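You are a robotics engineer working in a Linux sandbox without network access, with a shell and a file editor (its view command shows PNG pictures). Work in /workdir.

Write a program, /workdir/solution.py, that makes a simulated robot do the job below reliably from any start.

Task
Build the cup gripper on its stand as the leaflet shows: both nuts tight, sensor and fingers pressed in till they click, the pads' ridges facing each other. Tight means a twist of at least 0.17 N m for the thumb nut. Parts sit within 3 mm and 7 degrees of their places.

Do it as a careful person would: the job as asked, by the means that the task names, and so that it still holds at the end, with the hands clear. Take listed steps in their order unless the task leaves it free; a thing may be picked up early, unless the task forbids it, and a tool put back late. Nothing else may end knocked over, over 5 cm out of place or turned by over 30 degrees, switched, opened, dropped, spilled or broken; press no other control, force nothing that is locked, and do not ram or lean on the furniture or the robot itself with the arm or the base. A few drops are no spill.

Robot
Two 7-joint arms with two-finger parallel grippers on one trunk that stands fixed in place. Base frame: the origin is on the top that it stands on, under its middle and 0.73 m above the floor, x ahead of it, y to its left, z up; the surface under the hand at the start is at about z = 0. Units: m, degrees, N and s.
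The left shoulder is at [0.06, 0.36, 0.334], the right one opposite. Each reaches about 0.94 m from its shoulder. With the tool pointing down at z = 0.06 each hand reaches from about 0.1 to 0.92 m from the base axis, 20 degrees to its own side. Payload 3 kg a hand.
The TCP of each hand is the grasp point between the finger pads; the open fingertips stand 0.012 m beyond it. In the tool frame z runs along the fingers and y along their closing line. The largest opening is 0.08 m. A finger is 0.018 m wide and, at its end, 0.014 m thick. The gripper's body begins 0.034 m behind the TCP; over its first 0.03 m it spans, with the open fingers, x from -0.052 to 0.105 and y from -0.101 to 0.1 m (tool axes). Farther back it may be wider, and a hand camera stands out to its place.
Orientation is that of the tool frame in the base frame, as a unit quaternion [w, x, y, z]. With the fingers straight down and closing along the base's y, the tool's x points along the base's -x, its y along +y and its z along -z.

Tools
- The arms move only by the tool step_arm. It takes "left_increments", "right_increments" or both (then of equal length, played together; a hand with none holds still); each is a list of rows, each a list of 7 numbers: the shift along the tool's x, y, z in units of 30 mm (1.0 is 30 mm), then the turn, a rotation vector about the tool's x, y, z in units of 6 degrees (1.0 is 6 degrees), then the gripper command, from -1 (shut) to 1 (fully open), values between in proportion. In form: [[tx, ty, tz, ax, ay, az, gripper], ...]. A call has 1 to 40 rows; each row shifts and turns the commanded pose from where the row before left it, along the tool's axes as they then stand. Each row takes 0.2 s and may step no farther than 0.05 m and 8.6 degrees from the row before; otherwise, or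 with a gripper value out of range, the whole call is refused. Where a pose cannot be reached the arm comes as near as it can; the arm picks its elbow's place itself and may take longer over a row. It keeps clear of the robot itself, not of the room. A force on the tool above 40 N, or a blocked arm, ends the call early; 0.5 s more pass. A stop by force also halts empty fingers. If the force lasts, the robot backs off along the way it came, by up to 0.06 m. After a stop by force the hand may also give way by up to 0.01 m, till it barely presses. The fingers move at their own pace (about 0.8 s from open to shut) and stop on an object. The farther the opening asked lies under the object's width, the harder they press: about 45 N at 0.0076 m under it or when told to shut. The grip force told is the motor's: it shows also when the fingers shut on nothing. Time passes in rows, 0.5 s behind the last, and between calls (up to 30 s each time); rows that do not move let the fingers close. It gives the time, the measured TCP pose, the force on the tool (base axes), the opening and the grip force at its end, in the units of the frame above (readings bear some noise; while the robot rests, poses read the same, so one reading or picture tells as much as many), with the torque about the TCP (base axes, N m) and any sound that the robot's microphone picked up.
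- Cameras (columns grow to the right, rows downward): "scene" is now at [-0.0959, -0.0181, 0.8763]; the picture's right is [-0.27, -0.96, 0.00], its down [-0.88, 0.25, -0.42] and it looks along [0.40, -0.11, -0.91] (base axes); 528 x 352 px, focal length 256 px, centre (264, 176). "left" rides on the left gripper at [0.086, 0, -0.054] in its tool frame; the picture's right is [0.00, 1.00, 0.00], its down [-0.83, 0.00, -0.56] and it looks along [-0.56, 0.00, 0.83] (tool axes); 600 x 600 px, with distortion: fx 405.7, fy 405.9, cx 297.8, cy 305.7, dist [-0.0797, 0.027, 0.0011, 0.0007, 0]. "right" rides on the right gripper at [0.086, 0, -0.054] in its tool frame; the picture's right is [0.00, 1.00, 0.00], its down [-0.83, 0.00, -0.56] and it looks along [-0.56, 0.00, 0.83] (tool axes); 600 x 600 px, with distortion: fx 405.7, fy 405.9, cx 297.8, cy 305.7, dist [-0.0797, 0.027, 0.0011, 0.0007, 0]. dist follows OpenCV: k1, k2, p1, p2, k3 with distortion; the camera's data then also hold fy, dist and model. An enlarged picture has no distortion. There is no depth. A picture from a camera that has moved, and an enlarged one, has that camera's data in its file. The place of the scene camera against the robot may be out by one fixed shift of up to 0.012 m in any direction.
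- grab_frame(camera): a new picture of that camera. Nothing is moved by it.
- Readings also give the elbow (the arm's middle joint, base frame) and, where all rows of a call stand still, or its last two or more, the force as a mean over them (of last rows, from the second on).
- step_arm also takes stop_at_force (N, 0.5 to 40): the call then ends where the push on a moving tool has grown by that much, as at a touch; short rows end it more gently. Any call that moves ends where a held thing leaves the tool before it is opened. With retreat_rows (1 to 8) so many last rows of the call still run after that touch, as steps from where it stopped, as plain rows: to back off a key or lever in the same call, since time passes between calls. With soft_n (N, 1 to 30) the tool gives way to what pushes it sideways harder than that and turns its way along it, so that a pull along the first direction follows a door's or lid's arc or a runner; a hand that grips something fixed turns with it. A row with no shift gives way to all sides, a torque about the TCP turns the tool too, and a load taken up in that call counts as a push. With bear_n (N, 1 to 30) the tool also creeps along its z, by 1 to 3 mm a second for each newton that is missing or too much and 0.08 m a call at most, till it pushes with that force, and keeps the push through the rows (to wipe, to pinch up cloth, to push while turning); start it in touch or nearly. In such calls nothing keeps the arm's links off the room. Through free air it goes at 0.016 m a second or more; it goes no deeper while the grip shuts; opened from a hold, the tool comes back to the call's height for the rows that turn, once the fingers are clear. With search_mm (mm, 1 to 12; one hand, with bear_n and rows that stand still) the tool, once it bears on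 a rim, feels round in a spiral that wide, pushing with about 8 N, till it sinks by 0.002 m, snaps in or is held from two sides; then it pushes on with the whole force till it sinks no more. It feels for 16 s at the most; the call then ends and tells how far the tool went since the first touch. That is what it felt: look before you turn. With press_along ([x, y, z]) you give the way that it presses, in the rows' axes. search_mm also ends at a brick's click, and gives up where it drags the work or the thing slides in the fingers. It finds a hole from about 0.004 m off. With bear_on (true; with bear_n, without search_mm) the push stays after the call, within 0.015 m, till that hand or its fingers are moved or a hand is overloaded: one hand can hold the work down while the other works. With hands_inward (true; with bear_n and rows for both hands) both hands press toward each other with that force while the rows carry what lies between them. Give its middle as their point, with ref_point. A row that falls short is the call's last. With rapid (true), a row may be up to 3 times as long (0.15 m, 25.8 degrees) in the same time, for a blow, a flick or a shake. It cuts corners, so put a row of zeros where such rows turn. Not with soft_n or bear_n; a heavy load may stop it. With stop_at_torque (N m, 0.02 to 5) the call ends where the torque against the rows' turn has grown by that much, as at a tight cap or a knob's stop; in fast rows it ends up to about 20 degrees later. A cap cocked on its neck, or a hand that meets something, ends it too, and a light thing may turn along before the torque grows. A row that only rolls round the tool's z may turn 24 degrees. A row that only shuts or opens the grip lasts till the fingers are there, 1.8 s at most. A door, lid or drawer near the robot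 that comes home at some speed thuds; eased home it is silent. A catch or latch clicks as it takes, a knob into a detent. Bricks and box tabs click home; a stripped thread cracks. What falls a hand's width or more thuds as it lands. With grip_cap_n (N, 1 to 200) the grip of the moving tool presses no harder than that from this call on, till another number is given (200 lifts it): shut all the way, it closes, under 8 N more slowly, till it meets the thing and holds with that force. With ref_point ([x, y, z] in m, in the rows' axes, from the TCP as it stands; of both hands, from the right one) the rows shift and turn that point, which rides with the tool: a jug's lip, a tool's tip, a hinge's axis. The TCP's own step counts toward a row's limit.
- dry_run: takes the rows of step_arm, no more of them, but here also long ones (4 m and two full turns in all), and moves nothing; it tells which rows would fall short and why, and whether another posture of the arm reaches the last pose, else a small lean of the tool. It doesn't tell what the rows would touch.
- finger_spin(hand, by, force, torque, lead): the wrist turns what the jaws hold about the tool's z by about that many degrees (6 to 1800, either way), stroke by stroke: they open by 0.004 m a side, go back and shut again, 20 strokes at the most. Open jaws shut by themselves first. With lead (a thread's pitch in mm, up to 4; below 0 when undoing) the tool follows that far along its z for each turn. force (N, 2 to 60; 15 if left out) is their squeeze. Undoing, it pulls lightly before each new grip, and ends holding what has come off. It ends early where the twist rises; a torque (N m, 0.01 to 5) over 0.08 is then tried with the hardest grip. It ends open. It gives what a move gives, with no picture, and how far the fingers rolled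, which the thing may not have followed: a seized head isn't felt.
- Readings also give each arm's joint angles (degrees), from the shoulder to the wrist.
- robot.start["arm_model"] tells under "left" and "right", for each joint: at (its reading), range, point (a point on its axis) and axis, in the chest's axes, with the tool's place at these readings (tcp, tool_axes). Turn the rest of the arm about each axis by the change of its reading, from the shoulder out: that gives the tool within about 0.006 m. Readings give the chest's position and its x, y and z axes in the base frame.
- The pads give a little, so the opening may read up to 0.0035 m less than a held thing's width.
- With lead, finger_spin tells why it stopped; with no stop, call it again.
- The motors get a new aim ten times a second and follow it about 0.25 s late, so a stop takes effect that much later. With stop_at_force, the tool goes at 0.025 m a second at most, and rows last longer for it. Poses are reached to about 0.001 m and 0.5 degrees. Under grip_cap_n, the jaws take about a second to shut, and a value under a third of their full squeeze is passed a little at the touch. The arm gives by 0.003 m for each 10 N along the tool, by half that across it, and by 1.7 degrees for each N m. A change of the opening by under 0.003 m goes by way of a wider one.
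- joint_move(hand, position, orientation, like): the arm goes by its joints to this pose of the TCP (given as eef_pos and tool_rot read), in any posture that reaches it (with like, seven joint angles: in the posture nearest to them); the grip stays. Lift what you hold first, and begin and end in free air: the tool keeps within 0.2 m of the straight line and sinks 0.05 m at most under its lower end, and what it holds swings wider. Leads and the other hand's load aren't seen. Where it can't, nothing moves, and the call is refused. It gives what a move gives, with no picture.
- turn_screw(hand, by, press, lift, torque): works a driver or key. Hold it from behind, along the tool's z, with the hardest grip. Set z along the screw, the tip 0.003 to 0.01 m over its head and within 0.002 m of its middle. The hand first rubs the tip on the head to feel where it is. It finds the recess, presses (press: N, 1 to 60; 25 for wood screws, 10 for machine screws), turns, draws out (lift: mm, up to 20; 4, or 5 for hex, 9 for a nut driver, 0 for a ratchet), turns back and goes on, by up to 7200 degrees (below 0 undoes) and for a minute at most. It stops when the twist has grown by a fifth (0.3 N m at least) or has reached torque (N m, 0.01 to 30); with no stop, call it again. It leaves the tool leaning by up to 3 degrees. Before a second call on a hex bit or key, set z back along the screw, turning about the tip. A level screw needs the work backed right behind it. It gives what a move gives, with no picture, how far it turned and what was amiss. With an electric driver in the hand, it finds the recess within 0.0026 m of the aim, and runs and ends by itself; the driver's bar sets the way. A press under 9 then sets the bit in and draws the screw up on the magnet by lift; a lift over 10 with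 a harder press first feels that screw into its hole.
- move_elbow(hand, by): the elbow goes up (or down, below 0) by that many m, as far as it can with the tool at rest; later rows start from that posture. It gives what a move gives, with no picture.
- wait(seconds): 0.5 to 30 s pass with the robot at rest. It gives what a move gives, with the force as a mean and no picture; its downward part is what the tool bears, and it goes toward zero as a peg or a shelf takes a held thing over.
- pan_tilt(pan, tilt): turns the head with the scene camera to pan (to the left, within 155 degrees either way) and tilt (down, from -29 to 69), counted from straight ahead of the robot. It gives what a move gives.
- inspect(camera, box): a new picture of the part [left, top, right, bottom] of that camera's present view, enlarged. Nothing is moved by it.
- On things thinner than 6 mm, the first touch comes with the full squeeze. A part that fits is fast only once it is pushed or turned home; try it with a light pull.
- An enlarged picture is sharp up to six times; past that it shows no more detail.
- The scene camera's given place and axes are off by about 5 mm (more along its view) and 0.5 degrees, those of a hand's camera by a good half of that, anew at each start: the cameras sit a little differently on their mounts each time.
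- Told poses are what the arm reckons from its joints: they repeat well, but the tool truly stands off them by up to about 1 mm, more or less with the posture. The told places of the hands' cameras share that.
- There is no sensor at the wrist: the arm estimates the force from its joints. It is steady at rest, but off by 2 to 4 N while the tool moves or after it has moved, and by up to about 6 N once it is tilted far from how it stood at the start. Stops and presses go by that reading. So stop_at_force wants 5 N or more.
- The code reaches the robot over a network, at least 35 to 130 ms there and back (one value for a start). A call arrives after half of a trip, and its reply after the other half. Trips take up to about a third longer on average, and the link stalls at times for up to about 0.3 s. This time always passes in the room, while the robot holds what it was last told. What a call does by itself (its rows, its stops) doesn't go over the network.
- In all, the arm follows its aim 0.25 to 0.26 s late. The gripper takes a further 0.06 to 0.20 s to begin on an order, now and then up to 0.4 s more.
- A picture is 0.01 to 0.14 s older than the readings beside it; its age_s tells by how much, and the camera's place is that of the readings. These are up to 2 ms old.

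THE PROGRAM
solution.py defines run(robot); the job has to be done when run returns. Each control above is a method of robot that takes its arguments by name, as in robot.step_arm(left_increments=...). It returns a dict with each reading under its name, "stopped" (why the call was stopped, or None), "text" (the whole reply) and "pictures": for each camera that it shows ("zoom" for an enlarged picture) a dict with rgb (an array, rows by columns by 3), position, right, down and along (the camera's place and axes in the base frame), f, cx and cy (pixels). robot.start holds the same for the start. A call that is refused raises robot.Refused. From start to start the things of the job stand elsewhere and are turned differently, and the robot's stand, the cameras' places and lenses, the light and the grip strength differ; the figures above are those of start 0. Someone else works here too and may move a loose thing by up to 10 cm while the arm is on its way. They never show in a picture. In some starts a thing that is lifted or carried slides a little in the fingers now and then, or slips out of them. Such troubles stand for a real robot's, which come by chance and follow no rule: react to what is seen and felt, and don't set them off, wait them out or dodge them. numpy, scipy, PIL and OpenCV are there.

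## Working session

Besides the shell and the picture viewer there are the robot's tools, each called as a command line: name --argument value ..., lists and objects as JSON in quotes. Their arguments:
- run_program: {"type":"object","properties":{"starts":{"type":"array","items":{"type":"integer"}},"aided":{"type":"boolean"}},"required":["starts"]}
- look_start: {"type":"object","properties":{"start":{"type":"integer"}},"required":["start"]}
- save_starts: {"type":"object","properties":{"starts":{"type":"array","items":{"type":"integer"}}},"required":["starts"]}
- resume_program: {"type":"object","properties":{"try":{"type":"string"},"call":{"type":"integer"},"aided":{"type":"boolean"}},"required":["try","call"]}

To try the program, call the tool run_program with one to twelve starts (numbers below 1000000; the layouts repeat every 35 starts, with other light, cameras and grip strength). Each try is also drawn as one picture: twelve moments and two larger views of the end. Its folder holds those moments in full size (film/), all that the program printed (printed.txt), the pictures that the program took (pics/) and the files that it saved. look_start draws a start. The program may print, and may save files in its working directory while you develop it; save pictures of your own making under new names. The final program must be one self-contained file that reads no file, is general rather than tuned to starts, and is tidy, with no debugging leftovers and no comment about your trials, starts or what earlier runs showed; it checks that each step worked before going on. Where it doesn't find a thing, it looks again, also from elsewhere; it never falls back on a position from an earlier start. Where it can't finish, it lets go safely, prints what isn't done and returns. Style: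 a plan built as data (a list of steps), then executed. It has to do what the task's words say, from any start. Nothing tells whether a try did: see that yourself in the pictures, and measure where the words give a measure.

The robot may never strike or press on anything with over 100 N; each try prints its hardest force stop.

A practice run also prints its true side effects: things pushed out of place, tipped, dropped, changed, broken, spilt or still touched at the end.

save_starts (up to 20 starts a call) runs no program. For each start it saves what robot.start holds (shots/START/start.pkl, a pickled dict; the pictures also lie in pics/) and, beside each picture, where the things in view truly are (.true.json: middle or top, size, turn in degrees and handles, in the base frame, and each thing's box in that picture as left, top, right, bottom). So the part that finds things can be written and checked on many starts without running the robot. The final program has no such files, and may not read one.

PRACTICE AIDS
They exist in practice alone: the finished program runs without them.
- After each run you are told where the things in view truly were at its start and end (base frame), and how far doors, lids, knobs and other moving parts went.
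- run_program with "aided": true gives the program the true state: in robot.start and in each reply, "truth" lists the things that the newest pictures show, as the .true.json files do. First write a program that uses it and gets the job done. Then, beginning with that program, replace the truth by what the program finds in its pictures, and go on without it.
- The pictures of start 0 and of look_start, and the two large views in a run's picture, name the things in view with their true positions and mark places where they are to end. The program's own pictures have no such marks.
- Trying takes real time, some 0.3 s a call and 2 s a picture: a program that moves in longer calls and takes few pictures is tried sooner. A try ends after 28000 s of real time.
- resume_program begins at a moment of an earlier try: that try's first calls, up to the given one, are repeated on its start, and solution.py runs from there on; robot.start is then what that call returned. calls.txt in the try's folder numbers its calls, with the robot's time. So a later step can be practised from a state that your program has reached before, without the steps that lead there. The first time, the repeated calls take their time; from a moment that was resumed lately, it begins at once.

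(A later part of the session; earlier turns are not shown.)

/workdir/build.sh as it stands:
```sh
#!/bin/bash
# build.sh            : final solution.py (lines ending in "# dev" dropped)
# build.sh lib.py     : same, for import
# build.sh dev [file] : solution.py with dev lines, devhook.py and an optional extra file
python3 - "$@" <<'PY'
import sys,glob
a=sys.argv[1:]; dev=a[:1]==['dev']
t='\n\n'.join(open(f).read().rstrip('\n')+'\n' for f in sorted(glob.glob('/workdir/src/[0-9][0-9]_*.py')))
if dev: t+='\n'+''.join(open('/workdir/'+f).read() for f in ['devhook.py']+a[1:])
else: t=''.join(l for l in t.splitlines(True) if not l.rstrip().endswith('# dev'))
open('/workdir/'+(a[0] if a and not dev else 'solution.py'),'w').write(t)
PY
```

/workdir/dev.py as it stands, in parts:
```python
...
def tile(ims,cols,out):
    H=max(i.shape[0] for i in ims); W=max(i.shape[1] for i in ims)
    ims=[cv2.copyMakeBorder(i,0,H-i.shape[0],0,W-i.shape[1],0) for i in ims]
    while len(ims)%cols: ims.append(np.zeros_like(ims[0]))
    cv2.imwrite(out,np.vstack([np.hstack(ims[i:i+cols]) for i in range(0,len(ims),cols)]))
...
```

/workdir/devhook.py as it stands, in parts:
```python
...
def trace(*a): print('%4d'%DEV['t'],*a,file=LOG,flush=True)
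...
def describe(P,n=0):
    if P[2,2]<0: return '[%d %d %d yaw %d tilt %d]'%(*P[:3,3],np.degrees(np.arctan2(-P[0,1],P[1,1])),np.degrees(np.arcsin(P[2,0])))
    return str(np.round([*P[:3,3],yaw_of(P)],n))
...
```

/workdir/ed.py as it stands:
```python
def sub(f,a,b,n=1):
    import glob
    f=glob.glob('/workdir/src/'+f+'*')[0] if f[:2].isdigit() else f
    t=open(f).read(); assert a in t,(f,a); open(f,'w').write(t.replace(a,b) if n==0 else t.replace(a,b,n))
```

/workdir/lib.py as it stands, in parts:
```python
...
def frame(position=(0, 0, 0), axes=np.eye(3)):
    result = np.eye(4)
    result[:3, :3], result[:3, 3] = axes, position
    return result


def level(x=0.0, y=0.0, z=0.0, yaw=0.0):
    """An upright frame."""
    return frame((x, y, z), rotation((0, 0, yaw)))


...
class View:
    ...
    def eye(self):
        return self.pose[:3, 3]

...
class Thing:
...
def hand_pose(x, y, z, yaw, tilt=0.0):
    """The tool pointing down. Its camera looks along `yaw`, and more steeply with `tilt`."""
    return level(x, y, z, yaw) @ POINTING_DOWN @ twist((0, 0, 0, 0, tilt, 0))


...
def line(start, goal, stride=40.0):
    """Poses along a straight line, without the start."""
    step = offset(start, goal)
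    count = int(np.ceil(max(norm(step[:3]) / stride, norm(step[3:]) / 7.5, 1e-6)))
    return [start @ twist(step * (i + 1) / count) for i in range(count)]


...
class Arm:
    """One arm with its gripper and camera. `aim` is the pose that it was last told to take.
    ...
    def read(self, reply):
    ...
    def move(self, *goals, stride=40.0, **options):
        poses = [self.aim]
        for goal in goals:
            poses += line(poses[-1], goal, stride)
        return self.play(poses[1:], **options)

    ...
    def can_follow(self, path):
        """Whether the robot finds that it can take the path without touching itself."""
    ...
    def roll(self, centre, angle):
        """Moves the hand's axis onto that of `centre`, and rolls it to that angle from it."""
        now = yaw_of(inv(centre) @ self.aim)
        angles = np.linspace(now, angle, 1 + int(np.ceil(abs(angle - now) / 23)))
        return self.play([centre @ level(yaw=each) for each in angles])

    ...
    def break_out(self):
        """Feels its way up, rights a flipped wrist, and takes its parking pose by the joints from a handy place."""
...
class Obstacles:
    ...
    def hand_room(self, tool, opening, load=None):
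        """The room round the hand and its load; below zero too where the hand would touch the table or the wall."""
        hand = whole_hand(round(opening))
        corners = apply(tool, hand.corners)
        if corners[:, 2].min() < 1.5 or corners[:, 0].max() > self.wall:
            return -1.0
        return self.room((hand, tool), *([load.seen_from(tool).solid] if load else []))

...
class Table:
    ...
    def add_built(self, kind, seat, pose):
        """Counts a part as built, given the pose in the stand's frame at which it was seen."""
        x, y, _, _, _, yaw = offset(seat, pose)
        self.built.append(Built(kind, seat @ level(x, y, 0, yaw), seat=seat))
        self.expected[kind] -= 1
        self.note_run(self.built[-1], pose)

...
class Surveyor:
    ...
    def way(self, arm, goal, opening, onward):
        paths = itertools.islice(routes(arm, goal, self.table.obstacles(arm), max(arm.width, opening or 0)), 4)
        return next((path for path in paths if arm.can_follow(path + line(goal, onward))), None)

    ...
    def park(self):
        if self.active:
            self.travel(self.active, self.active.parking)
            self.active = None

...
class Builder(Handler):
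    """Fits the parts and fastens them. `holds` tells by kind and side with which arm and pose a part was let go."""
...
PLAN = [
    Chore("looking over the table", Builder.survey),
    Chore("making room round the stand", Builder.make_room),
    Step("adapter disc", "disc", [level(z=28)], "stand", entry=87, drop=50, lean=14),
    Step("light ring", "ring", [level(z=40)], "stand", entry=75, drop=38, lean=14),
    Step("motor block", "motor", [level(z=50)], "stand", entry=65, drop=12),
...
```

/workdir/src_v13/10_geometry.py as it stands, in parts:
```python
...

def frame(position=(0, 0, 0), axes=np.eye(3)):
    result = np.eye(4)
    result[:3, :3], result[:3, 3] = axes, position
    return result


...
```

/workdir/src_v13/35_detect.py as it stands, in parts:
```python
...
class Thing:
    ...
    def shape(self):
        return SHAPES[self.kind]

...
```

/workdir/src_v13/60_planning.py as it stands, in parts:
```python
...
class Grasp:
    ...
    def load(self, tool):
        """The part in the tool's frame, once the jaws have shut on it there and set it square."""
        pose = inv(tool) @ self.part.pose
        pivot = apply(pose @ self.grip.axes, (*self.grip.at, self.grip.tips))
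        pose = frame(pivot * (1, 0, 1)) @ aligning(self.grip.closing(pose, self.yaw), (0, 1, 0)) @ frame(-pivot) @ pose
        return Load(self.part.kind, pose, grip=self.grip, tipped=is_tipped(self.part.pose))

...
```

run_program --starts '[586,582,589,564,567,575,576,587]'

```text
start 586: the program ran to its end; ended at 778 s after 749 calls; force stops 0; side effects: none; picture: runs/044_start586/film.png
truly, at the start (base frame, m): adapter disc middle [0.396, 0.393, 0.006], turned -136.0 degrees; light ring middle [0.453, 0.269, 0.005], turned 164.0 degrees; motor block middle [0.2, 0.236, 0.024], turned 55.0 degrees; rail housing middle [0.355, 0.167, 0.009], turned -105.0 degrees; cover plate middle [0.045, 0.097, 0.005], turned -25.0 degrees; toothed slide middle [0.362, -0.105, 0.011], turned -16.0 degrees; end stop middle [0.105, 0.236, 0.011], turned 173.0 degrees; cup pad middle [0.197, -0.349, 0.017], turned -27.0 degrees; toothed slide middle [0.194, -0.033, 0.011], turned -83.0 degrees; end stop middle [0.53, 0.314, 0.011], turned 116.0 degrees; cup pad middle [0.405, 0.027, 0.017], turned 23.0 degrees; thumb nut middle [0.2, -0.198, 0.008], turned -151.0 degrees; gripper finger middle [0.346, -0.192, 0.048], turned -80.0 degrees; thumb nut middle [0.241, 0.078, 0.008], turned -72.0 degrees; gripper finger middle [0.368, -0.314, 0.048], turned -80.0 degrees; cup sensor middle [0.489, -0.246, 0.016], turned -133.0 degrees
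truly, at the end (base frame, m): light ring middle [0.31, 0.0, 0.045], turned -90.0 degrees; motor block middle [0.309, 0.0, 0.074], turned 91.0 degrees; rail housing middle [0.31, 0.001, 0.089], turned -90.0 degrees; cover plate middle [0.045, 0.097, 0.005], turned -25.0 degrees; pinion middle [0.251, 0.419, 0.005], turned -145.0 degrees; end stop middle [0.105, 0.236, 0.011], turned 173.0 degrees; cup pad middle [0.197, -0.349, 0.017], turned -27.0 degrees; toothed slide middle [0.194, -0.033, 0.011], turned -83.0 degrees; end stop middle [0.53, 0.314, 0.011], turned 116.0 degrees; cup pad middle [0.405, 0.027, 0.017], turned 23.0 degrees; thumb nut middle [0.2, -0.198, 0.008], turned -151.0 degrees; thumb nut middle [0.241, 0.078, 0.008], turned -72.0 degrees; notebook middle [0.61, 0.47, 0.007], turned -78.0 degrees
pinion: no way to take the part was found
Stopped at pinion: no pinion is to be seen. Not done: pinion, toothed slides, end stops, cover plate, thumb nuts, checking the nuts, cup sensor, fingers, cup pads, setting the slides.
withdrawing: the right hand has no way there
withdrawing: the right hand has no way there

start 582: the program ran to its end; ended at 1487 s after 1096 calls; force stops 0; side effects: none; picture: runs/044_start582/film.png
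truly, at the start (base frame, m): adapter disc middle [0.136, 0.028, 0.006], turned -165.0 degrees; light ring middle [0.081, 0.138, 0.005], turned 95.0 degrees; motor block middle [0.254, 0.294, 0.024], turned -91.0 degrees; rail housing middle [0.384, 0.245, 0.009], turned -71.0 degrees; cover plate middle [0.379, 0.465, 0.005], turned 164.0 degrees; toothed slide middle [0.263, 0.139, 0.011], turned 151.0 degrees; cup pad middle [0.247, -0.124, 0.017], turned -128.0 degrees; toothed slide middle [0.304, -0.323, 0.011], turned 99.0 degrees; end stop middle [0.622, 0.262, 0.011], turned 49.0 degrees; cup pad middle [0.268, 0.004, 0.017], turned -39.0 degrees; thumb nut middle [0.519, -0.308, 0.008], turned 21.0 degrees; gripper finger middle [0.354, -0.099, 0.048], turned -71.0 degrees; thumb nut middle [0.272, 0.056, 0.008], turned 105.0 degrees; gripper finger middle [0.394, -0.217, 0.048], turned -71.0 degrees; leaflet middle [0.636, -0.022, 0.133], turned -85.0 degrees; parts holder middle [0.374, -0.158, 0.012], turned -71.0 degrees
truly, at the end (base frame, m): adapter disc middle [0.36, 0.05, 0.034], turned -90.0 degrees; light ring middle [0.36, 0.05, 0.045], turned -90.0 degrees; motor block middle [0.36, 0.05, 0.074], turned -90.0 degrees; rail housing middle [0.36, 0.05, 0.089], turned -91.0 degrees; cover plate middle [0.361, 0.05, 0.103], turned 90.0 degrees; toothed slide middle [0.359, 0.034, 0.099], turned -90.0 degrees; end stop middle [0.359, -0.023, 0.099], turned -91.0 degrees; cup pad middle [0.36, 0.003, 0.155], turned -90.0 degrees; toothed slide middle [0.361, 0.066, 0.099], turned 90.0 degrees; end stop middle [0.361, 0.123, 0.099], turned 91.0 degrees; cup pad middle [0.361, 0.096, 0.155], turned 90.0 degrees; thumb nut middle [0.36, 0.03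, 0.116], turned -23.0 degrees; gripper finger middle [0.361, 0.1, 0.132], turned -90.0 degrees; thumb nut middle [0.36, 0.07, 0.116], turned 26.0 degrees; gripper finger middle [0.36, 0.0, 0.132], turned -90.0 degrees; cup sensor middle [0.361, 0.051, 0.117], turned -110.0 degrees
end stops: the stop is not the right way up
The cup gripper is built.

start 589: the program ran to its end; ended at 1601 s after 1190 calls; force stops 0; side effects: none; picture: runs/044_start589/film.png
truly, at the start (base frame, m): adapter disc middle [0.181, -0.154, 0.006], turned -94.0 degrees; light ring middle [0.145, 0.244, 0.005], turned -29.0 degrees; motor block middle [0.136, -0.021, 0.024], turned 134.0 degrees; rail housing middle [0.333, 0.217, 0.009], turned 93.0 degrees; cover plate middle [0.471, 0.003, 0.005], turned -40.0 degrees; toothed slide middle [0.266, 0.042, 0.011], turned 1.0 degrees; end stop middle [0.501, 0.169, 0.011], turned -116.0 degrees; cup pad middle [0.283, -0.031, 0.017], turned -98.0 degrees; toothed slide middle [0.408, -0.427, 0.011], turned 26.0 degrees; end stop middle [0.125, 0.144, 0.011], turned -105.0 degrees; cup pad middle [0.161, -0.246, 0.017], turned 18.0 degrees; thumb nut middle [0.262, -0.286, 0.008], turned -170.0 degrees; gripper finger middle [0.447, -0.229, 0.048], turned -115.0 degrees; gripper finger middle [0.395, -0.341, 0.048], turned -115.0 degrees; cup sensor middle [0.517, -0.375, 0.016], turned -148.0 degrees; leaflet middle [0.659, 0.026, 0.133], turned -91.0 degrees
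truly, at the end (base frame, m): adapter disc middle [0.361, -0.051, 0.034], turned -90.0 degrees; light ring middle [0.36, -0.05, 0.045], turned -91.0 degrees; motor block middle [0.361, -0.051, 0.074], turned -90.0 degrees; rail housing middle [0.361, -0.05, 0.089], turned 90.0 degrees; cover plate middle [0.36, -0.05, 0.103], turned -90.0 degrees; toothed slide middle [0.36, -0.065, 0.099], turned -90.0 degrees; end stop middle [0.361, -0.122, 0.099], turned -90.0 degrees; cup pad middle [0.361, -0.003, 0.155], turned 90.0 degrees; toothed slide middle [0.361, -0.034, 0.099], turned 90.0 degrees; end stop middle [0.36, 0.023, 0.099], turned -91.0 degrees; cup pad middle [0.36, -0.097, 0.155], turned -90.0 degrees; thumb nut middle [0.36, -0.03, 0.116], turned 80.0 degrees; gripper finger middle [0.361, 0.0, 0.132], turned -90.0 degrees; thumb nut middle [0.36, -0.07, 0.116], turned 117.0 degrees; gripper finger middle [0.36, -0.099, 0.132], turned -90.0 degrees; cup sensor middle [0.36, -0.05, 0.117], turned -164.0 degrees
light ring: the right hand was stopped on its way
The cup gripper is built.

start 564: the program ran to its end; ended at 1268 s after 926 calls; force stops 0; side effects: none; picture: runs/044_start564/film.png
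truly, at the start (base frame, m): adapter disc middle [0.26, 0.334, 0.006], turned -90.0 degrees; light ring middle [0.308, 0.463, 0.005], turned 154.0 degrees; motor block middle [0.47, 0.429, 0.024], turned 69.0 degrees; rail housing middle [0.222, 0.07, 0.009], turned -85.0 degrees; cover plate middle [0.415, 0.174, 0.005], turned 36.0 degrees; toothed slide middle [0.109, -0.196, 0.011], turned 10.0 degrees; cup pad middle [0.418, -0.072, 0.017], turned -86.0 degrees; toothed slide middle [0.289, -0.349, 0.011], turned -123.0 degrees; cup pad middle [0.479, -0.372, 0.017], turned 79.0 degrees; gripper finger middle [0.434, -0.147, 0.048], turned -88.0 degrees; gripper finger middle [0.438, -0.271, 0.048], turned -88.0 degrees; cup sensor middle [0.546, -0.22, 0.016], turned 1.0 degrees; leaflet middle [0.63, 0.061, 0.133], turned -91.0 degrees; parts holder middle [0.436, -0.209, 0.012], turned -88.0 degrees
truly, at the end (base frame, m): adapter disc middle [0.361, 0.05, 0.034], turned -90.0 degrees; light ring middle [0.36, 0.05, 0.045], turned 89.0 degrees; motor block middle [0.36, 0.05, 0.074], turned 90.0 degrees; rail housing middle [0.36, 0.05, 0.089], turned -90.0 degrees; cover plate middle [0.36, 0.05, 0.103], turned -90.0 degrees; toothed slide middle [0.36, 0.033, 0.099], turned -89.0 degrees; end stop middle [0.36, 0.122, 0.099], turned 91.0 degrees; cup pad middle [0.361, 0.003, 0.155], turned -90.0 degrees; toothed slide middle [0.36, 0.066, 0.099], turned 90.0 degrees; end stop middle [0.36, -0.022, 0.099], turned 89.0 degrees; cup pad middle [0.361, 0.097, 0.155], turned 90.0 degrees; thumb nut middle [0.36, 0.03, 0.116], turned 112.0 degrees; gripper finger middle [0.36, 0.1, 0.132], turned -90.0 degrees; thumb nut middle [0.36, 0.07, 0.116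], turned -110.0 degrees; gripper finger middle [0.361, -0.001, 0.132], turned -90.0 degrees; cup sensor middle [0.36, 0.05, 0.117], turned 16.0 degrees
The cup gripper is built.

start 567: the program ran to its end; ended at 1314 s after 1036 calls; force stops 0; side effects: none; picture: runs/044_start567/film.png
truly, at the start (base frame, m): adapter disc middle [0.336, 0.303, 0.006], turned -62.0 degrees; light ring middle [0.251, -0.004, 0.005], turned -51.0 degrees; motor block middle [0.238, 0.321, 0.024], turned 34.0 degrees; rail housing middle [0.592, 0.226, 0.009], turned -158.0 degrees; cover plate middle [0.14, 0.07, 0.005], turned -31.0 degrees; toothed slide middle [0.352, -0.259, 0.011], turned -35.0 degrees; end stop middle [0.42, -0.156, 0.011], turned 146.0 degrees; cup pad middle [0.189, -0.082, 0.017], turned 65.0 degrees; toothed slide middle [0.25, -0.222, 0.011], turned 87.0 degrees; end stop middle [0.379, 0.206, 0.011], turned 8.0 degrees; cup pad middle [0.298, -0.38, 0.017], turned -8.0 degrees; thumb nut middle [0.488, 0.071, 0.008], turned -48.0 degrees; gripper finger middle [0.487, -0.193, 0.048], turned -88.0 degrees; thumb nut middle [0.454, -0.039, 0.008], turned 120.0 degrees; gripper finger middle [0.493, -0.317, 0.048], turned -88.0 degrees; cup sensor middle [0.487, -0.45, 0.016], turned 119.0 degrees
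truly, at the end (base frame, m): adapter disc middle [0.36, -0.049, 0.034], turned -90.0 degrees; light ring middle [0.361, -0.05, 0.045], turned -90.0 degrees; motor block middle [0.36, -0.051, 0.074], turned 90.0 degrees; rail housing middle [0.361, -0.051, 0.089], turned 90.0 degrees; cover plate middle [0.361, -0.051, 0.103], turned -90.0 degrees; toothed slide middle [0.36, -0.065, 0.099], turned -90.0 degrees; end stop middle [0.361, -0.123, 0.099], turned 90.0 degrees; cup pad middle [0.361, -0.004, 0.155], turned 90.0 degrees; toothed slide middle [0.361, -0.036, 0.099], turned 90.0 degrees; end stop middle [0.361, 0.022, 0.099], turned 89.0 degrees; cup pad middle [0.36, -0.096, 0.155], turned -90.0 degrees; thumb nut middle [0.36, -0.03, 0.116], turned 86.0 degrees; gripper finger middle [0.36, -0.099, 0.132], turned -90.0 degrees; thumb nut middle [0.36, -0.07, 0.116], turned 166.0 degrees; gripper finger middle [0.361, -0.002, 0.132], turned -90.0 degrees; cup sensor middle [0.361, -0.051, 0.117], turned 120.0 degrees
The cup gripper is built.

start 575: the program ran to its end; ended at 1543 s after 1140 calls; force stops 0; side effects: none; picture: runs/044_start575/film.png
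truly, at the start (base frame, m): adapter disc middle [0.13, 0.219, 0.006], turned -120.0 degrees; light ring middle [0.474, 0.292, 0.005], turned 140.0 degrees; motor block middle [0.296, 0.297, 0.024], turned 73.0 degrees; rail housing middle [0.37, 0.455, 0.009], turned -94.0 degrees; cover plate middle [0.583, 0.463, 0.005], turned 65.0 degrees; toothed slide middle [0.119, 0.036, 0.011], turned -74.0 degrees; end stop middle [0.473, 0.194, 0.011], turned 141.0 degrees; cup pad middle [0.332, -0.005, 0.017], turned -93.0 degrees; toothed slide middle [0.216, 0.087, 0.011], turned 126.0 degrees; cup pad middle [0.433, -0.189, 0.017], turned -23.0 degrees; thumb nut middle [0.457, -0.276, 0.008], turned 135.0 degrees; gripper finger middle [0.49, 0.024, 0.048], turned -103.0 degrees; thumb nut middle [0.188, -0.151, 0.008], turned -48.0 degrees; gripper finger middle [0.462, -0.097, 0.048], turned -103.0 degrees; leaflet middle [0.682, 0.159, 0.133], turned -84.0 degrees; parts holder middle [0.476, -0.036, 0.012], turned -103.0 degrees
truly, at the end (base frame, m): adapter disc middle [0.36, 0.15, 0.034], turned -90.0 degrees; light ring middle [0.36, 0.151, 0.045], turned -90.0 degrees; motor block middle [0.36, 0.15, 0.074], turned 90.0 degrees; rail housing middle [0.36, 0.15, 0.089], turned 90.0 degrees; cover plate middle [0.36, 0.15, 0.103], turned -90.0 degrees; toothed slide middle [0.36, 0.135, 0.099], turned -89.0 degrees; end stop middle [0.36, 0.078, 0.099], turned 90.0 degrees; cup pad middle [0.36, 0.198, 0.155], turned 90.0 degrees; toothed slide middle [0.36, 0.167, 0.099], turned 90.0 degrees; end stop middle [0.36, 0.223, 0.099], turned 89.0 degrees; cup pad middle [0.36, 0.105, 0.155], turned -90.0 degrees; thumb nut middle [0.36, 0.13, 0.116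], turned -93.0 degrees; gripper finger middle [0.36, 0.201, 0.132], turned -90.0 degrees; thumb nut middle [0.36, 0.17, 0.116], turned 85.0 degrees; gripper finger middle [0.36, 0.101, 0.132], turned -90.0 degrees; cup sensor middle [0.36, 0.15, 0.117], turned -124.0 degrees
end stops: the right hand was stopped on its way
end stops: the stop did not come up
The cup gripper is built.

start 576: the program ran to its end; ended at 1273 s after 955 calls; force stops 0; side effects: none; picture: runs/044_start576/film.png
truly, at the start (base frame, m): adapter disc middle [0.116, 0.132, 0.006], turned -68.0 degrees; light ring middle [0.112, 0.031, 0.005], turned 108.0 degrees; motor block middle [0.221, 0.307, 0.024], turned 144.0 degrees; rail housing middle [0.353, 0.192, 0.009], turned -98.0 degrees; cover plate middle [0.5, 0.252, 0.005], turned -77.0 degrees; toothed slide middle [0.261, -0.196, 0.011], turned -60.0 degrees; cup pad middle [0.336, -0.49, 0.017], turned -70.0 degrees; toothed slide middle [0.423, -0.135, 0.011], turned -47.0 degrees; cup pad middle [0.299, -0.317, 0.017], turned -92.0 degrees; gripper finger middle [0.405, -0.256, 0.048], turned -90.0 degrees; gripper finger middle [0.405, -0.38, 0.048], turned -90.0 degrees; cup sensor middle [0.344, -0.186, 0.016], turned -58.0 degrees; leaflet middle [0.607, -0.081, 0.133], turned -84.0 degrees; parts holder middle [0.405, -0.318, 0.012], turned -90.0 degrees
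truly, at the end (base frame, m): adapter disc middle [0.31, -0.05, 0.034], turned -92.0 degrees; light ring middle [0.311, -0.05, 0.045], turned 90.0 degrees; motor block middle [0.309, -0.049, 0.074], turned 91.0 degrees; rail housing middle [0.31, -0.05, 0.089], turned -90.0 degrees; cover plate middle [0.311, -0.05, 0.103], turned -90.0 degrees; toothed slide middle [0.311, -0.034, 0.099], turned 90.0 degrees; end stop middle [0.311, 0.022, 0.099], turned -90.0 degrees; cup pad middle [0.311, -0.003, 0.155], turned 90.0 degrees; toothed slide middle [0.31, -0.065, 0.099], turned -89.0 degrees; end stop middle [0.31, -0.122, 0.099], turned -90.0 degrees; cup pad middle [0.311, -0.096, 0.155], turned -90.0 degrees; thumb nut middle [0.31, -0.07, 0.116], turned 130.0 degrees; gripper finger middle [0.311, 0.0, 0.132], turned -90.0 degrees; thumb nut middle [0.31, -0.03, 0.116], turned -71.0 degrees; gripper finger middle [0.311, -0.099, 0.132], turned -90.0 degrees; cup sensor middle [0.311, -0.05, 0.117], turned 48.0 degrees
The cup gripper is built.

start 587: the program ran to its end; ended at 1470 s after 1088 calls; force stops 0; side effects: none; picture: runs/044_start587/film.png
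truly, at the start (base frame, m): adapter disc middle [0.261, 0.026, 0.006], turned 19.0 degrees; light ring middle [0.271, 0.41, 0.005], turned -135.0 degrees; motor block middle [0.218, 0.173, 0.024], turned 5.0 degrees; rail housing middle [0.379, 0.307, 0.009], turned -108.0 degrees; cover plate middle [0.486, 0.159, 0.005], turned -75.0 degrees; toothed slide middle [0.295, -0.119, 0.011], turned -1.0 degrees; cup pad middle [0.505, 0.076, 0.017], turned 9.0 degrees; toothed slide middle [0.222, -0.221, 0.011], turned 5.0 degrees; end stop middle [0.527, 0.28, 0.011], turned -128.0 degrees; cup pad middle [0.485, -0.27, 0.017], turned -150.0 degrees; thumb nut middle [0.397, -0.142, 0.008], turned 70.0 degrees; gripper finger middle [0.465, -0.073, 0.048], turned -90.0 degrees; thumb nut middle [0.336, -0.259, 0.008], turned 171.0 degrees; gripper finger middle [0.465, -0.197, 0.048], turned -90.0 degrees; cup sensor middle [0.406, -0.235, 0.016], turned 57.0 degrees; parts holder middle [0.465, -0.135, 0.012], turned -90.0 degrees
truly, at the end (base frame, m): adapter disc middle [0.36, 0.15, 0.034], turned -90.0 degrees; light ring middle [0.36, 0.15, 0.045], turned -90.0 degrees; motor block middle [0.359, 0.15, 0.074], turned 90.0 degrees; rail housing middle [0.359, 0.15, 0.089], turned 90.0 degrees; cover plate middle [0.36, 0.15, 0.103], turned 90.0 degrees; toothed slide middle [0.36, 0.133, 0.099], turned -89.0 degrees; end stop middle [0.359, 0.223, 0.099], turned 90.0 degrees; cup pad middle [0.36, 0.197, 0.155], turned 90.0 degrees; toothed slide middle [0.36, 0.166, 0.099], turned 90.0 degrees; end stop middle [0.359, 0.078, 0.099], turned 90.0 degrees; cup pad middle [0.36, 0.103, 0.155], turned -90.0 degrees; thumb nut middle [0.36, 0.13, 0.116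], turned -141.0 degrees; gripper finger middle [0.36, 0.2, 0.132], turned -90.0 degrees; thumb nut middle [0.36, 0.17, 0.116], turned -163.0 degrees; gripper finger middle [0.36, 0.099, 0.132], turned -90.0 degrees; cup sensor middle [0.36, 0.15, 0.117], turned 73.0 degrees
The cup gripper is built.
```

```bash
cd /workdir && export OMP_NUM_THREADS=1; python - <<'EOF'
import glob,cv2,numpy as np,dev,json
ims=[]
for s in (582,589,564,567,575,576,587):
    fs=sorted(glob.glob('runs/044_start%d/pics/*_zoom.png'%s),key=lambda f:int(f.split('/')[-1].split('_')[0]))
    im=cv2.imread(fs[-1]); im=(255*(im/255.)**.75).astype('u1'); h=im.shape[0]; im=im[int(h*.15):int(h*.85)]; im=cv2.resize(im,(500,350),interpolation=cv2.INTER_AREA); cv2.putText(im,str(s),(5,22),0,.8,(0,255,255),2); ims.append(im)
dev.tile(ims,3,'v/m.png')
fs=sorted(glob.glob('runs/044_start586/pics/*_zoom.json'),key=lambda f:int(f.split('/')[-1].split('_')[0]))
for f in fs[-10:]:
    d=json.load(open(f)); print(f[-13:],np.array(d['position'])*1000,np.array(d['along']),np.array(d['right']))
EOF
awk '{print $1,$2,$4}' runs/044_start586/calls.txt | awk 'NR>235{ if($3==p){n++} else {if(p!="")printf "%s x%d; ",p,n; printf "%s@%s ",$1,$2; p=$3;n=1}} END{print p,n}' | cut -c1-3500
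```

```text
276_zoom.json [333.2  83.5 140.8] [ 0.14  0.54 -0.83] [-0.97  0.26  0.  ]
282_zoom.json [333.   83.3  71. ] [ 0.14  0.54 -0.83] [-0.97  0.26  0.  ]
285_zoom.json [333.1  83.3  70.8] [ 0.14  0.54 -0.83] [-0.97  0.26  0.  ]
289_zoom.json [333.2  83.3 146.4] [ 0.14  0.54 -0.83] [-0.97  0.26  0.  ]
293_zoom.json [395.6 -85.4 216.1] [-0.    0.56 -0.83] [-1. -0. -0.]
294_zoom.json [395.7 -85.5 216.1] [-0.    0.56 -0.83] [-1. -0. -0.]
298_zoom.json [311.  -85.4 192.7] [-0.    0.56 -0.83] [-1. -0. -0.]
307_zoom.json [310.  -86.  216.7] [-0.    0.56 -0.83] [-1. -0. -0.]
322_zoom.json [227.1 433.2 169.1] [ 0.14 -0.1  -0.98] [ 0.56  0.83 -0.  ]
330_zoom.json [352.9 376.6 122.6] [-0.67  0.27 -0.69] [-0.37 -0.93 -0.  ]
236@330.6 wait x1; 237@330.6 inspect x1; 238@333.1 dry_run x1; 239@337.6 step_arm x1; 240@338.7 wait x1; 241@338.8 inspect x2; 243@341.7 step_arm x3; 246@346.5 wait x1; 247@346.6 inspect x1; 248@348.4 step_arm x1; 249@349.4 wait x1; 250@349.5 inspect x1; 251@350.7 step_arm x2; 253@353.1 wait x1; 254@353.2 inspect x1; 255@353.4 dry_run x1; 256@355.2 step_arm x1; 257@356.3 wait x1; 258@356.3 inspect x2; 260@358.0 step_arm x2; 262@360.3 wait x1; 263@360.3 inspect x1; 264@361.3 step_arm x6; 270@369.8 wait x1; 271@369.9 inspect x1; 272@374.9 dry_run x11; 283@393.2 step_arm x1; 284@394.3 wait x1; 285@394.4 inspect x1; 286@400.4 dry_run x1; 287@409.9 step_arm x1; 288@410.7 move_elbow x3; 291@413.7 wait x1; 292@413.8 inspect x1; 293@421.7 dry_run x2; 295@423.2 step_arm x2; 297@434.3 dry_run x3; 300@436.1 step_arm x2; 302@438.1 dry_run x4; 306@447.5 step_arm x2; 308@449.5 dry_run x4; 312@458.8 step_arm x2; 314@459.8 dry_run x4; 318@470.2 step_arm x2; 320@472.1 dry_run x3; 323@481.6 step_arm x2; 325@491.4 dry_run x3; 328@493.1 step_arm x2; 330@495.2 dry_run x3; 333@504.7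 step_arm x2; 335@514.7 dry_run x3; 338@516.4 step_arm x2; 340@518.3 dry_run x5; 345@527.7 step_arm x2; 347@528.6 dry_run x6; 353@539.5 step_arm x2; 355@540.4 dry_run x6; 361@551.5 step_arm x2; 363@552.4 dry_run x2; 365@554.1 step_arm x3; 368@556.5 dry_run x3; 371@558.1 step_arm x2; 373@559.9 dry_run x4; 377@562.6 step_arm x2; 379@564.3 dry_run x5; 384@567.0 step_arm x2; 386@567.9 dry_run x6; 392@571.6 step_arm x2; 394@572.5 dry_run x6; 400@576.2 step_arm x2; 402@577.1 dry_run x6; 408@580.8 step_arm x2; 410@581.7 dry_run x6; 416@585.1 step_arm x2; 418@586.1 dry_run x6; 424@589.5 step_arm x2; 426@590.4 dry_run x5; 431@593.8 step_arm x2; 433@595.6 dry_run x4; 437@598.2 step_arm x2; 439@599.8 dry_run x5; 444@602.5 step_arm x2; 446@603.5 dry_run x6; 452@607.0 step_arm x2; 454@607.9 dry_run x6; 460@611.4 step_arm x2; 462@612.5 dry_run x6; 468@616.0 step_arm x2; 470@616.9 dry_run x6; 476@620.6 step_arm x2; 478@621.5 dry_run x6; 484@625.1 step_arm x2; 486@626.0 dry_run x5; 491@629.2 step_arm x2; 493@631.0 dry_run x4; 497@633.8 step_arm x2; 499@635.6 dry_run x5; 504@638.4 step_arm x2; 506@639.3 dry_run x6; 512@643.0 step_arm x2; 514@643.9 dry_run x6; 520@647.2 step_arm x2; 522@648.1 dry_run x6; 528@651.3 step_arm x2; 530@652.2 dry_run x6; 536@655.5 step_arm x2; 538@656.4 dry_run x6; 544@659.7 step_arm x2; 546@660.6 dry_run x5; 551@664.0 step_arm x2; 553@665.7 dry_run x4; 557@668.3 step_arm x2; 559@670.0 dry_run x5; 564@672.6 step_arm x2; 566@673.5 dry_run x6; 572@676.9 step_arm x2; 574@677.8 dry_run x6; 580@681.1 step_arm x2; 582@682.1 dry_run x6; 588@685.4 step_arm x2; 590@686.2 dry_run x6; 596@689.6 step_arm x2; 598@690.6 dry_run x6; 604@694.2 step_arm x2; 606@695.1 dry_run x5; 611@698.7 step_arm x2; 613@700.3 dry_run x4; 617@702.8 step_arm x2; 619@704.4 dry_run x5; 624@706.8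 step_arm x2; 626@707.7 dry_run x6; 632@711.0 step_arm x2; 634@711.9 dry_run x6; 640@714.9 step_arm x2; 642@715.8 dry_run x6; 648@719.0 step_arm x2; 650@720.1 dry_run x6; 656@723.4 step_arm x2; 658@724.4 dry_run x6; 664@727.8 step_arm x2; 666@728.7 dry_run x5; 671@732.1 step_arm x2; 673@733.8 dry_run x4; 677@736.3 step_arm x2; 679@738.0 dry_run x5; 684@740.7 step_arm x2; 686@741.6 dry_run x6; 692@745.1 step_arm x2; 694@746.0 dry_run x6; 700@749.4 step_arm x2; 702@750.3 dry_run x6; 708@753.8 step_arm x2; 710@754.7 dry_run x6; 716@758.1 step_arm x2; 718@759.0 dry_run x6; 724@762.4 step_arm x2; 726@763.4 dry_run x6; 73
```

View /workdir/v/m.png

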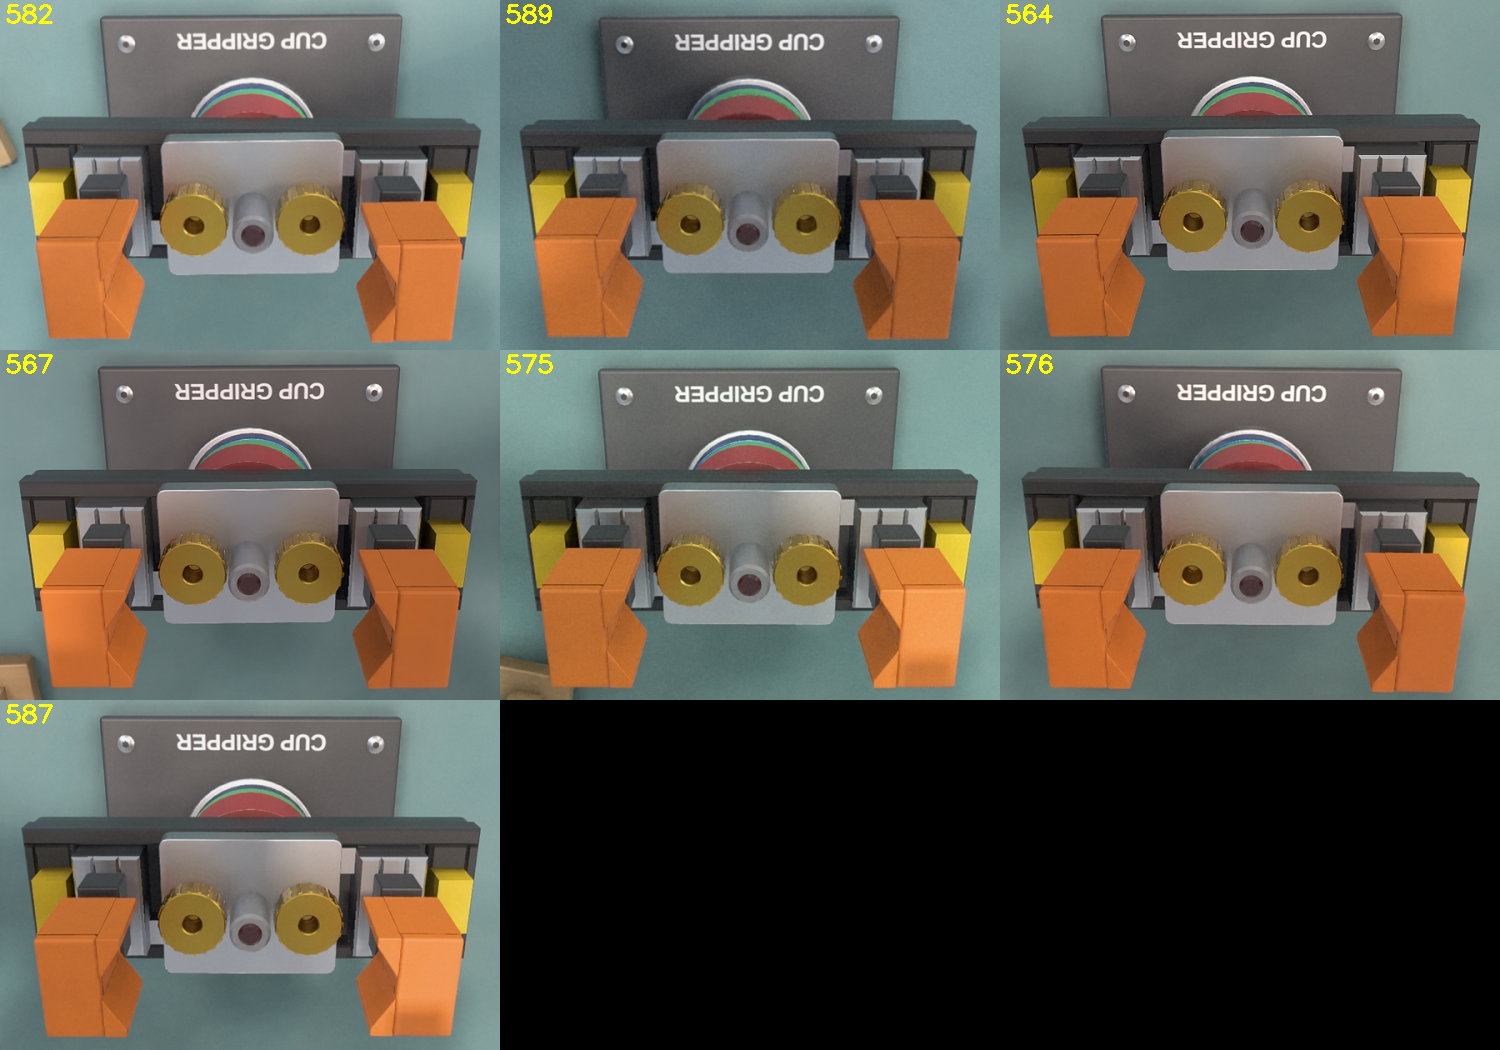

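View /workdir/runs/044_start586/film.png

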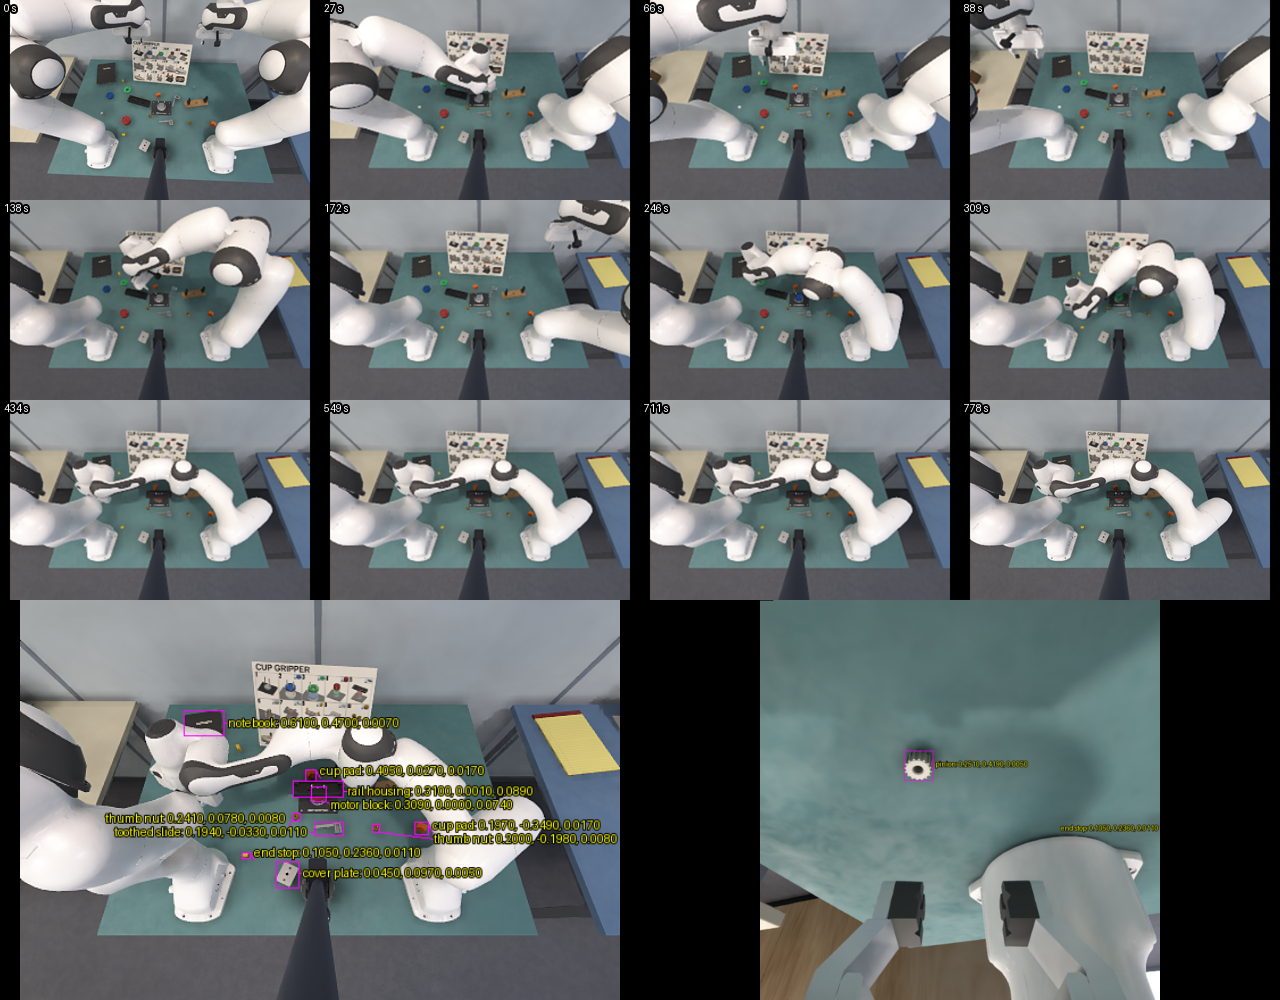

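```bash
cd /workdir && export OMP_NUM_THREADS=1 && cat > e16.py <<'EOF'
from ed import sub
sub('70','''        if path is None and self.way(arm, arm.parking, None, arm.parking) is None:
            trace("  break out", arm.name, describe(arm.aim), arm.joints)  # dev
            arm.break_out()
            path = self.way(arm, goal, opening, onward)
''','''        for escape in (Arm.break_out, self.sidestep, self.sidestep, self.sidestep, Arm.break_out):
            if path or self.way(arm, arm.parking, None, arm.parking):
                break
            trace("  escape", escape.__name__, arm.name, describe(arm.aim), arm.joints)  # dev
            escape(arm)
            path = self.way(arm, goal, opening, onward)
''')
sub('70','''    def travel(self, arm, goal''','''    def sidestep(self, arm):
        """Takes a hand that is hemmed in a short straight way, as nearly toward the open middle as it can go."""
        obstacles = self.table.obstacles(arm)
        for step in sorted(SIDESTEPS, key=lambda step: norm(arm.aim[:3, 3] + step - OPEN_MIDDLE)):
            path = line(arm.aim, frame(step) @ arm.aim, 15)
            least = min(obstacles.hand_room(arm.aim, arm.width, arm.load), 5) - 0.5
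            if all(obstacles.hand_room(pose, arm.width, arm.load) > least for pose in path) and arm.can_follow(path):
                arm.move(path[-1], stop_at_force=15)
                return

    def travel(self, arm, goal''')
sub('70','''CALIBRATION = [''','''SIDESTEPS = [step for step in itertools.product((-70, 0, 70), (-70, 0, 70), (0, 40, 80)) if any(step)]
OPEN_MIDDLE = (430, 0, 330)
CALIBRATION = [''')
EOF
python e16.py && cat > x_probe.py <<'EOF'
def run(robot):
    import pickle
    s0=pickle.load(open('/workdir/shots/26/start.pkl','rb'))
    now=robot.wait(seconds=0.5)
    class R:
        start=s0; Refused=robot.Refused
        def __getattr__(self,k): return getattr(robot,k)
    b=Builder(R(),[s for s in PLAN if isinstance(s,Step)]); T=b.table
    for a in b.arms: a.read(now); a.aim=a.pose; a.opening=a.width
    T.stand=level(310,0,0,90); T.leaflet=Thing('leaflet',level(627,17,0,-94)@frame(axes=np.roll(np.eye(3),1,axis=0)))
    for k in ('disc','ring','motor','rail'): T.add_built(k,T.steps[k].seats[0],T.steps[k].seats[0])
    T.loose=[Thing(k,level(x,y,0,w),.8) for k,x,y,w in (('pinion',251,419,0),('stop',105,236,173),('stop',530,314,116),('pad',405,27,23),('nut',241,78,0),('holder',357,-253,-80),('notebook',610,470,-78))]
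    arm=b.active=b.arms[1]; trace('>',arm.joints,describe(arm.pose))
    for k in range(2):
        try: b.park()
        except Setback as e: trace('SETBACK',e)
        trace('>',arm.joints,describe(arm.pose))
EOF
./build.sh dev x_probe.py; ./build.sh lib.py; python - <<'EOF'
import lib,pickle,numpy as np
from lib import *
s0=pickle.load(open('/workdir/shots/26/start.pkl','rb'))
class R:
    start=s0; Refused=KeyError
    def dry_run(s,**k): return dict(text='every row is in reach')
b=Builder(R(),[s for s in PLAN if isinstance(s,Step)]); T=b.table
T.stand=level(310,0,0,90); T.leaflet=Thing('leaflet',level(627,17,0,-94)@frame(axes=np.roll(np.eye(3),1,axis=0)))
for k in ('disc','ring','motor','rail'): T.add_built(k,T.steps[k].seats[0],T.steps[k].seats[0])
T.loose=[Thing(k,level(x,y,0,w),.8) for k,x,y,w in (('pinion',251,419,0),('notebook',610,470,-78))]
a=b.arms[1]; a.aim=hand_pose(265,413,84,158,-12); a.move=lambda *p,**k: print('move',p[0][:3,3]); b.sidestep(a)
EOF
```

```text
move [335. 343. 164.]
```

resume_program --try "044_start586" --call 292

```text
start 586: the program ran to its end; ended at 445 s after 18 calls; force stops 0; side effects: none; picture: runs/045_start586/film.png
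truly, at the start (base frame, m): adapter disc middle [0.396, 0.393, 0.006], turned -136.0 degrees; light ring middle [0.453, 0.269, 0.005], turned 164.0 degrees; motor block middle [0.2, 0.236, 0.024], turned 55.0 degrees; rail housing middle [0.355, 0.167, 0.009], turned -105.0 degrees; cover plate middle [0.045, 0.097, 0.005], turned -25.0 degrees; toothed slide middle [0.362, -0.105, 0.011], turned -16.0 degrees; end stop middle [0.105, 0.236, 0.011], turned 173.0 degrees; cup pad middle [0.197, -0.349, 0.017], turned -27.0 degrees; toothed slide middle [0.194, -0.033, 0.011], turned -83.0 degrees; end stop middle [0.53, 0.314, 0.011], turned 116.0 degrees; cup pad middle [0.405, 0.027, 0.017], turned 23.0 degrees; thumb nut middle [0.2, -0.198, 0.008], turned -151.0 degrees; gripper finger middle [0.346, -0.192, 0.048], turned -80.0 degrees; thumb nut middle [0.241, 0.078, 0.008], turned -72.0 degrees; gripper finger middle [0.368, -0.314, 0.048], turned -80.0 degrees; cup sensor middle [0.489, -0.246, 0.016], turned -133.0 degrees
truly, at the end (base frame, m): light ring middle [0.31, 0.0, 0.045], turned -90.0 degrees; motor block middle [0.309, 0.0, 0.074], turned 91.0 degrees; rail housing middle [0.31, 0.001, 0.089], turned -90.0 degrees; cover plate middle [0.045, 0.097, 0.005], turned -25.0 degrees; pinion middle [0.251, 0.419, 0.005], turned -145.0 degrees; toothed slide middle [0.362, -0.105, 0.011], turned -16.0 degrees; end stop middle [0.105, 0.236, 0.011], turned 173.0 degrees; cup pad middle [0.197, -0.349, 0.017], turned -27.0 degrees; toothed slide middle [0.194, -0.033, 0.011], turned -83.0 degrees; end stop middle [0.53, 0.314, 0.011], turned 116.0 degrees; cup pad middle [0.405, 0.027, 0.017], turned 23.0 degrees; thumb nut middle [0.2, -0.198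, 0.008], turned -151.0 degrees; gripper finger middle [0.346, -0.192, 0.048], turned -80.0 degrees; thumb nut middle [0.241, 0.078, 0.008], turned -72.0 degrees; gripper finger middle [0.368, -0.314, 0.048], turned -80.0 degrees
```

```bash
cd /workdir; grep -v "# err" runs/045_start586/log.txt | cut -c1-260 | awk '/dry/{n++; if(n>5 && n%4) next} {print}' | head -70
```

```text
   0 > [ 47.2  86.9  72.9  44.1 -63.7  76.  -70.9] [264 412 87 yaw 158 tilt -12]
   0    dry right hand would fall short: row 2, 3, 4 (row 2: the arm would meet the other arm; short by 0.015 m and 8.0 degrees; another posture of the arm reaches the last pose)
   0    dry right hand would fall short: row 2, 3, 4 (row 2: the arm would meet the other arm; short by 0.015 m and 8.0 degrees; another posture of the arm reaches the last pose)
   0   escape break_out right [264 412 87 yaw 158 tilt -12] [ 47.2  86.9  72.9  44.1 -63.7  76.  -70.9]
   0    stop right time: 417.1
left_eef_pos: [0.2714, 0.7241, 0.3789]
left_tool_rot: [0.0, -0.497, 0.868, -0.002]
left_contact_fo [ 26.13   0.4  119.68   0.    -0.     0.  ]
   0    stop right time: 419.9
left_eef_pos: [0.2715, 0.724, 0.3789]
left_tool_rot: [0.0, -0.497, 0.868, -0.002]
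left_contact_for [  21.27 -287.02  268.99    0.     -0.      0.  ]
   0    dry right hand would fall short: row 1, 2, 3, 4, 5, 6, 7, 8, 9 (row 1: the arm would meet the other arm; short by 0.019 m and 0.0 degrees; another posture of the arm reaches the last pose)
   0    dry right hand would fall short: row 1, 2, 3, 4, 5, 6, 7, 8 (row 1: the arm would meet the other arm; short by 0.019 m and 0.0 degrees; another posture of the arm reaches the last pose)
   0    dry right hand would fall short: row 1, 2, 3, 4, 5, 6, 7, 8, 9 (row 1: the arm would meet the other arm; short by 0.019 m and 0.0 degrees; another posture of the arm reaches the last pose)
   0   escape sidestep right [256 384 113 yaw 158 tilt -12] [ 35.3  91.9  88.7  61.6 -80.3  81.9 -62.1]
   0    # joints right [-60.  -24.3   0.  136.4  -0.1  68.   -0.1]
   0 > [-60.  -24.3   0.  136.4  -0.1  68.   -0.1] [269 -723 380 yaw -59 tilt 0]
   0 > [-60.  -24.3   0.  136.4  -0.1  68.   -0.1] [269 -723 380 yaw -59 tilt 0]
```

```bash
cd /workdir && export OMP_NUM_THREADS=1 && ./build.sh lib.py && ./build.sh && cp -r src src_v14 && cp solution.py v/solution_v14.py && python t_tidy.py 1; grep -n -E "# dev|trace\(|show\(|DEV|checkpoint|fail_fast|open\(" solution.py | head; python -c "import solution; print(len(solution.PLAN))"; diff v/solution_v13.py solution.py
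```

```text
unused top run
unused attr stray 997
unused local limbs spacing
unused local limbs eye
2728 lines; >120: 0 max 120
17
1802a1803,1804
> SIDESTEPS = [step for step in itertools.product((-70, 0, 70), (-70, 0, 70), (0, 40, 80)) if any(step)]
> OPEN_MIDDLE = (430, 0, 330)
1820a1823,1832
>     def sidestep(self, arm):
>         """Takes a hand that is hemmed in a short straight way, as nearly toward the open middle as it can go."""
>         obstacles = self.table.obstacles(arm)
>         for step in sorted(SIDESTEPS, key=lambda step: norm(arm.aim[:3, 3] + step - OPEN_MIDDLE)):
>             path = line(arm.aim, frame(step) @ arm.aim, 15)
>             least = min(obstacles.hand_room(arm.aim, arm.width, arm.load), 5) - 0.5
>             if all(obstacles.hand_room(pose, arm.width, arm.load) > least for pose in path) and arm.can_follow(path):
>                 arm.move(path[-1], stop_at_force=15)
>                 return
> 
1827,1828c1839,1842
<         if path is None and self.way(arm, arm.parking, None, arm.parking) is None:
<             arm.break_out()
---
>         for escape in (Arm.break_out, self.sidestep, self.sidestep, self.sidestep, Arm.break_out):
>             if path or self.way(arm, arm.parking, None, arm.parking):
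>                 break
>             escape(arm)
```

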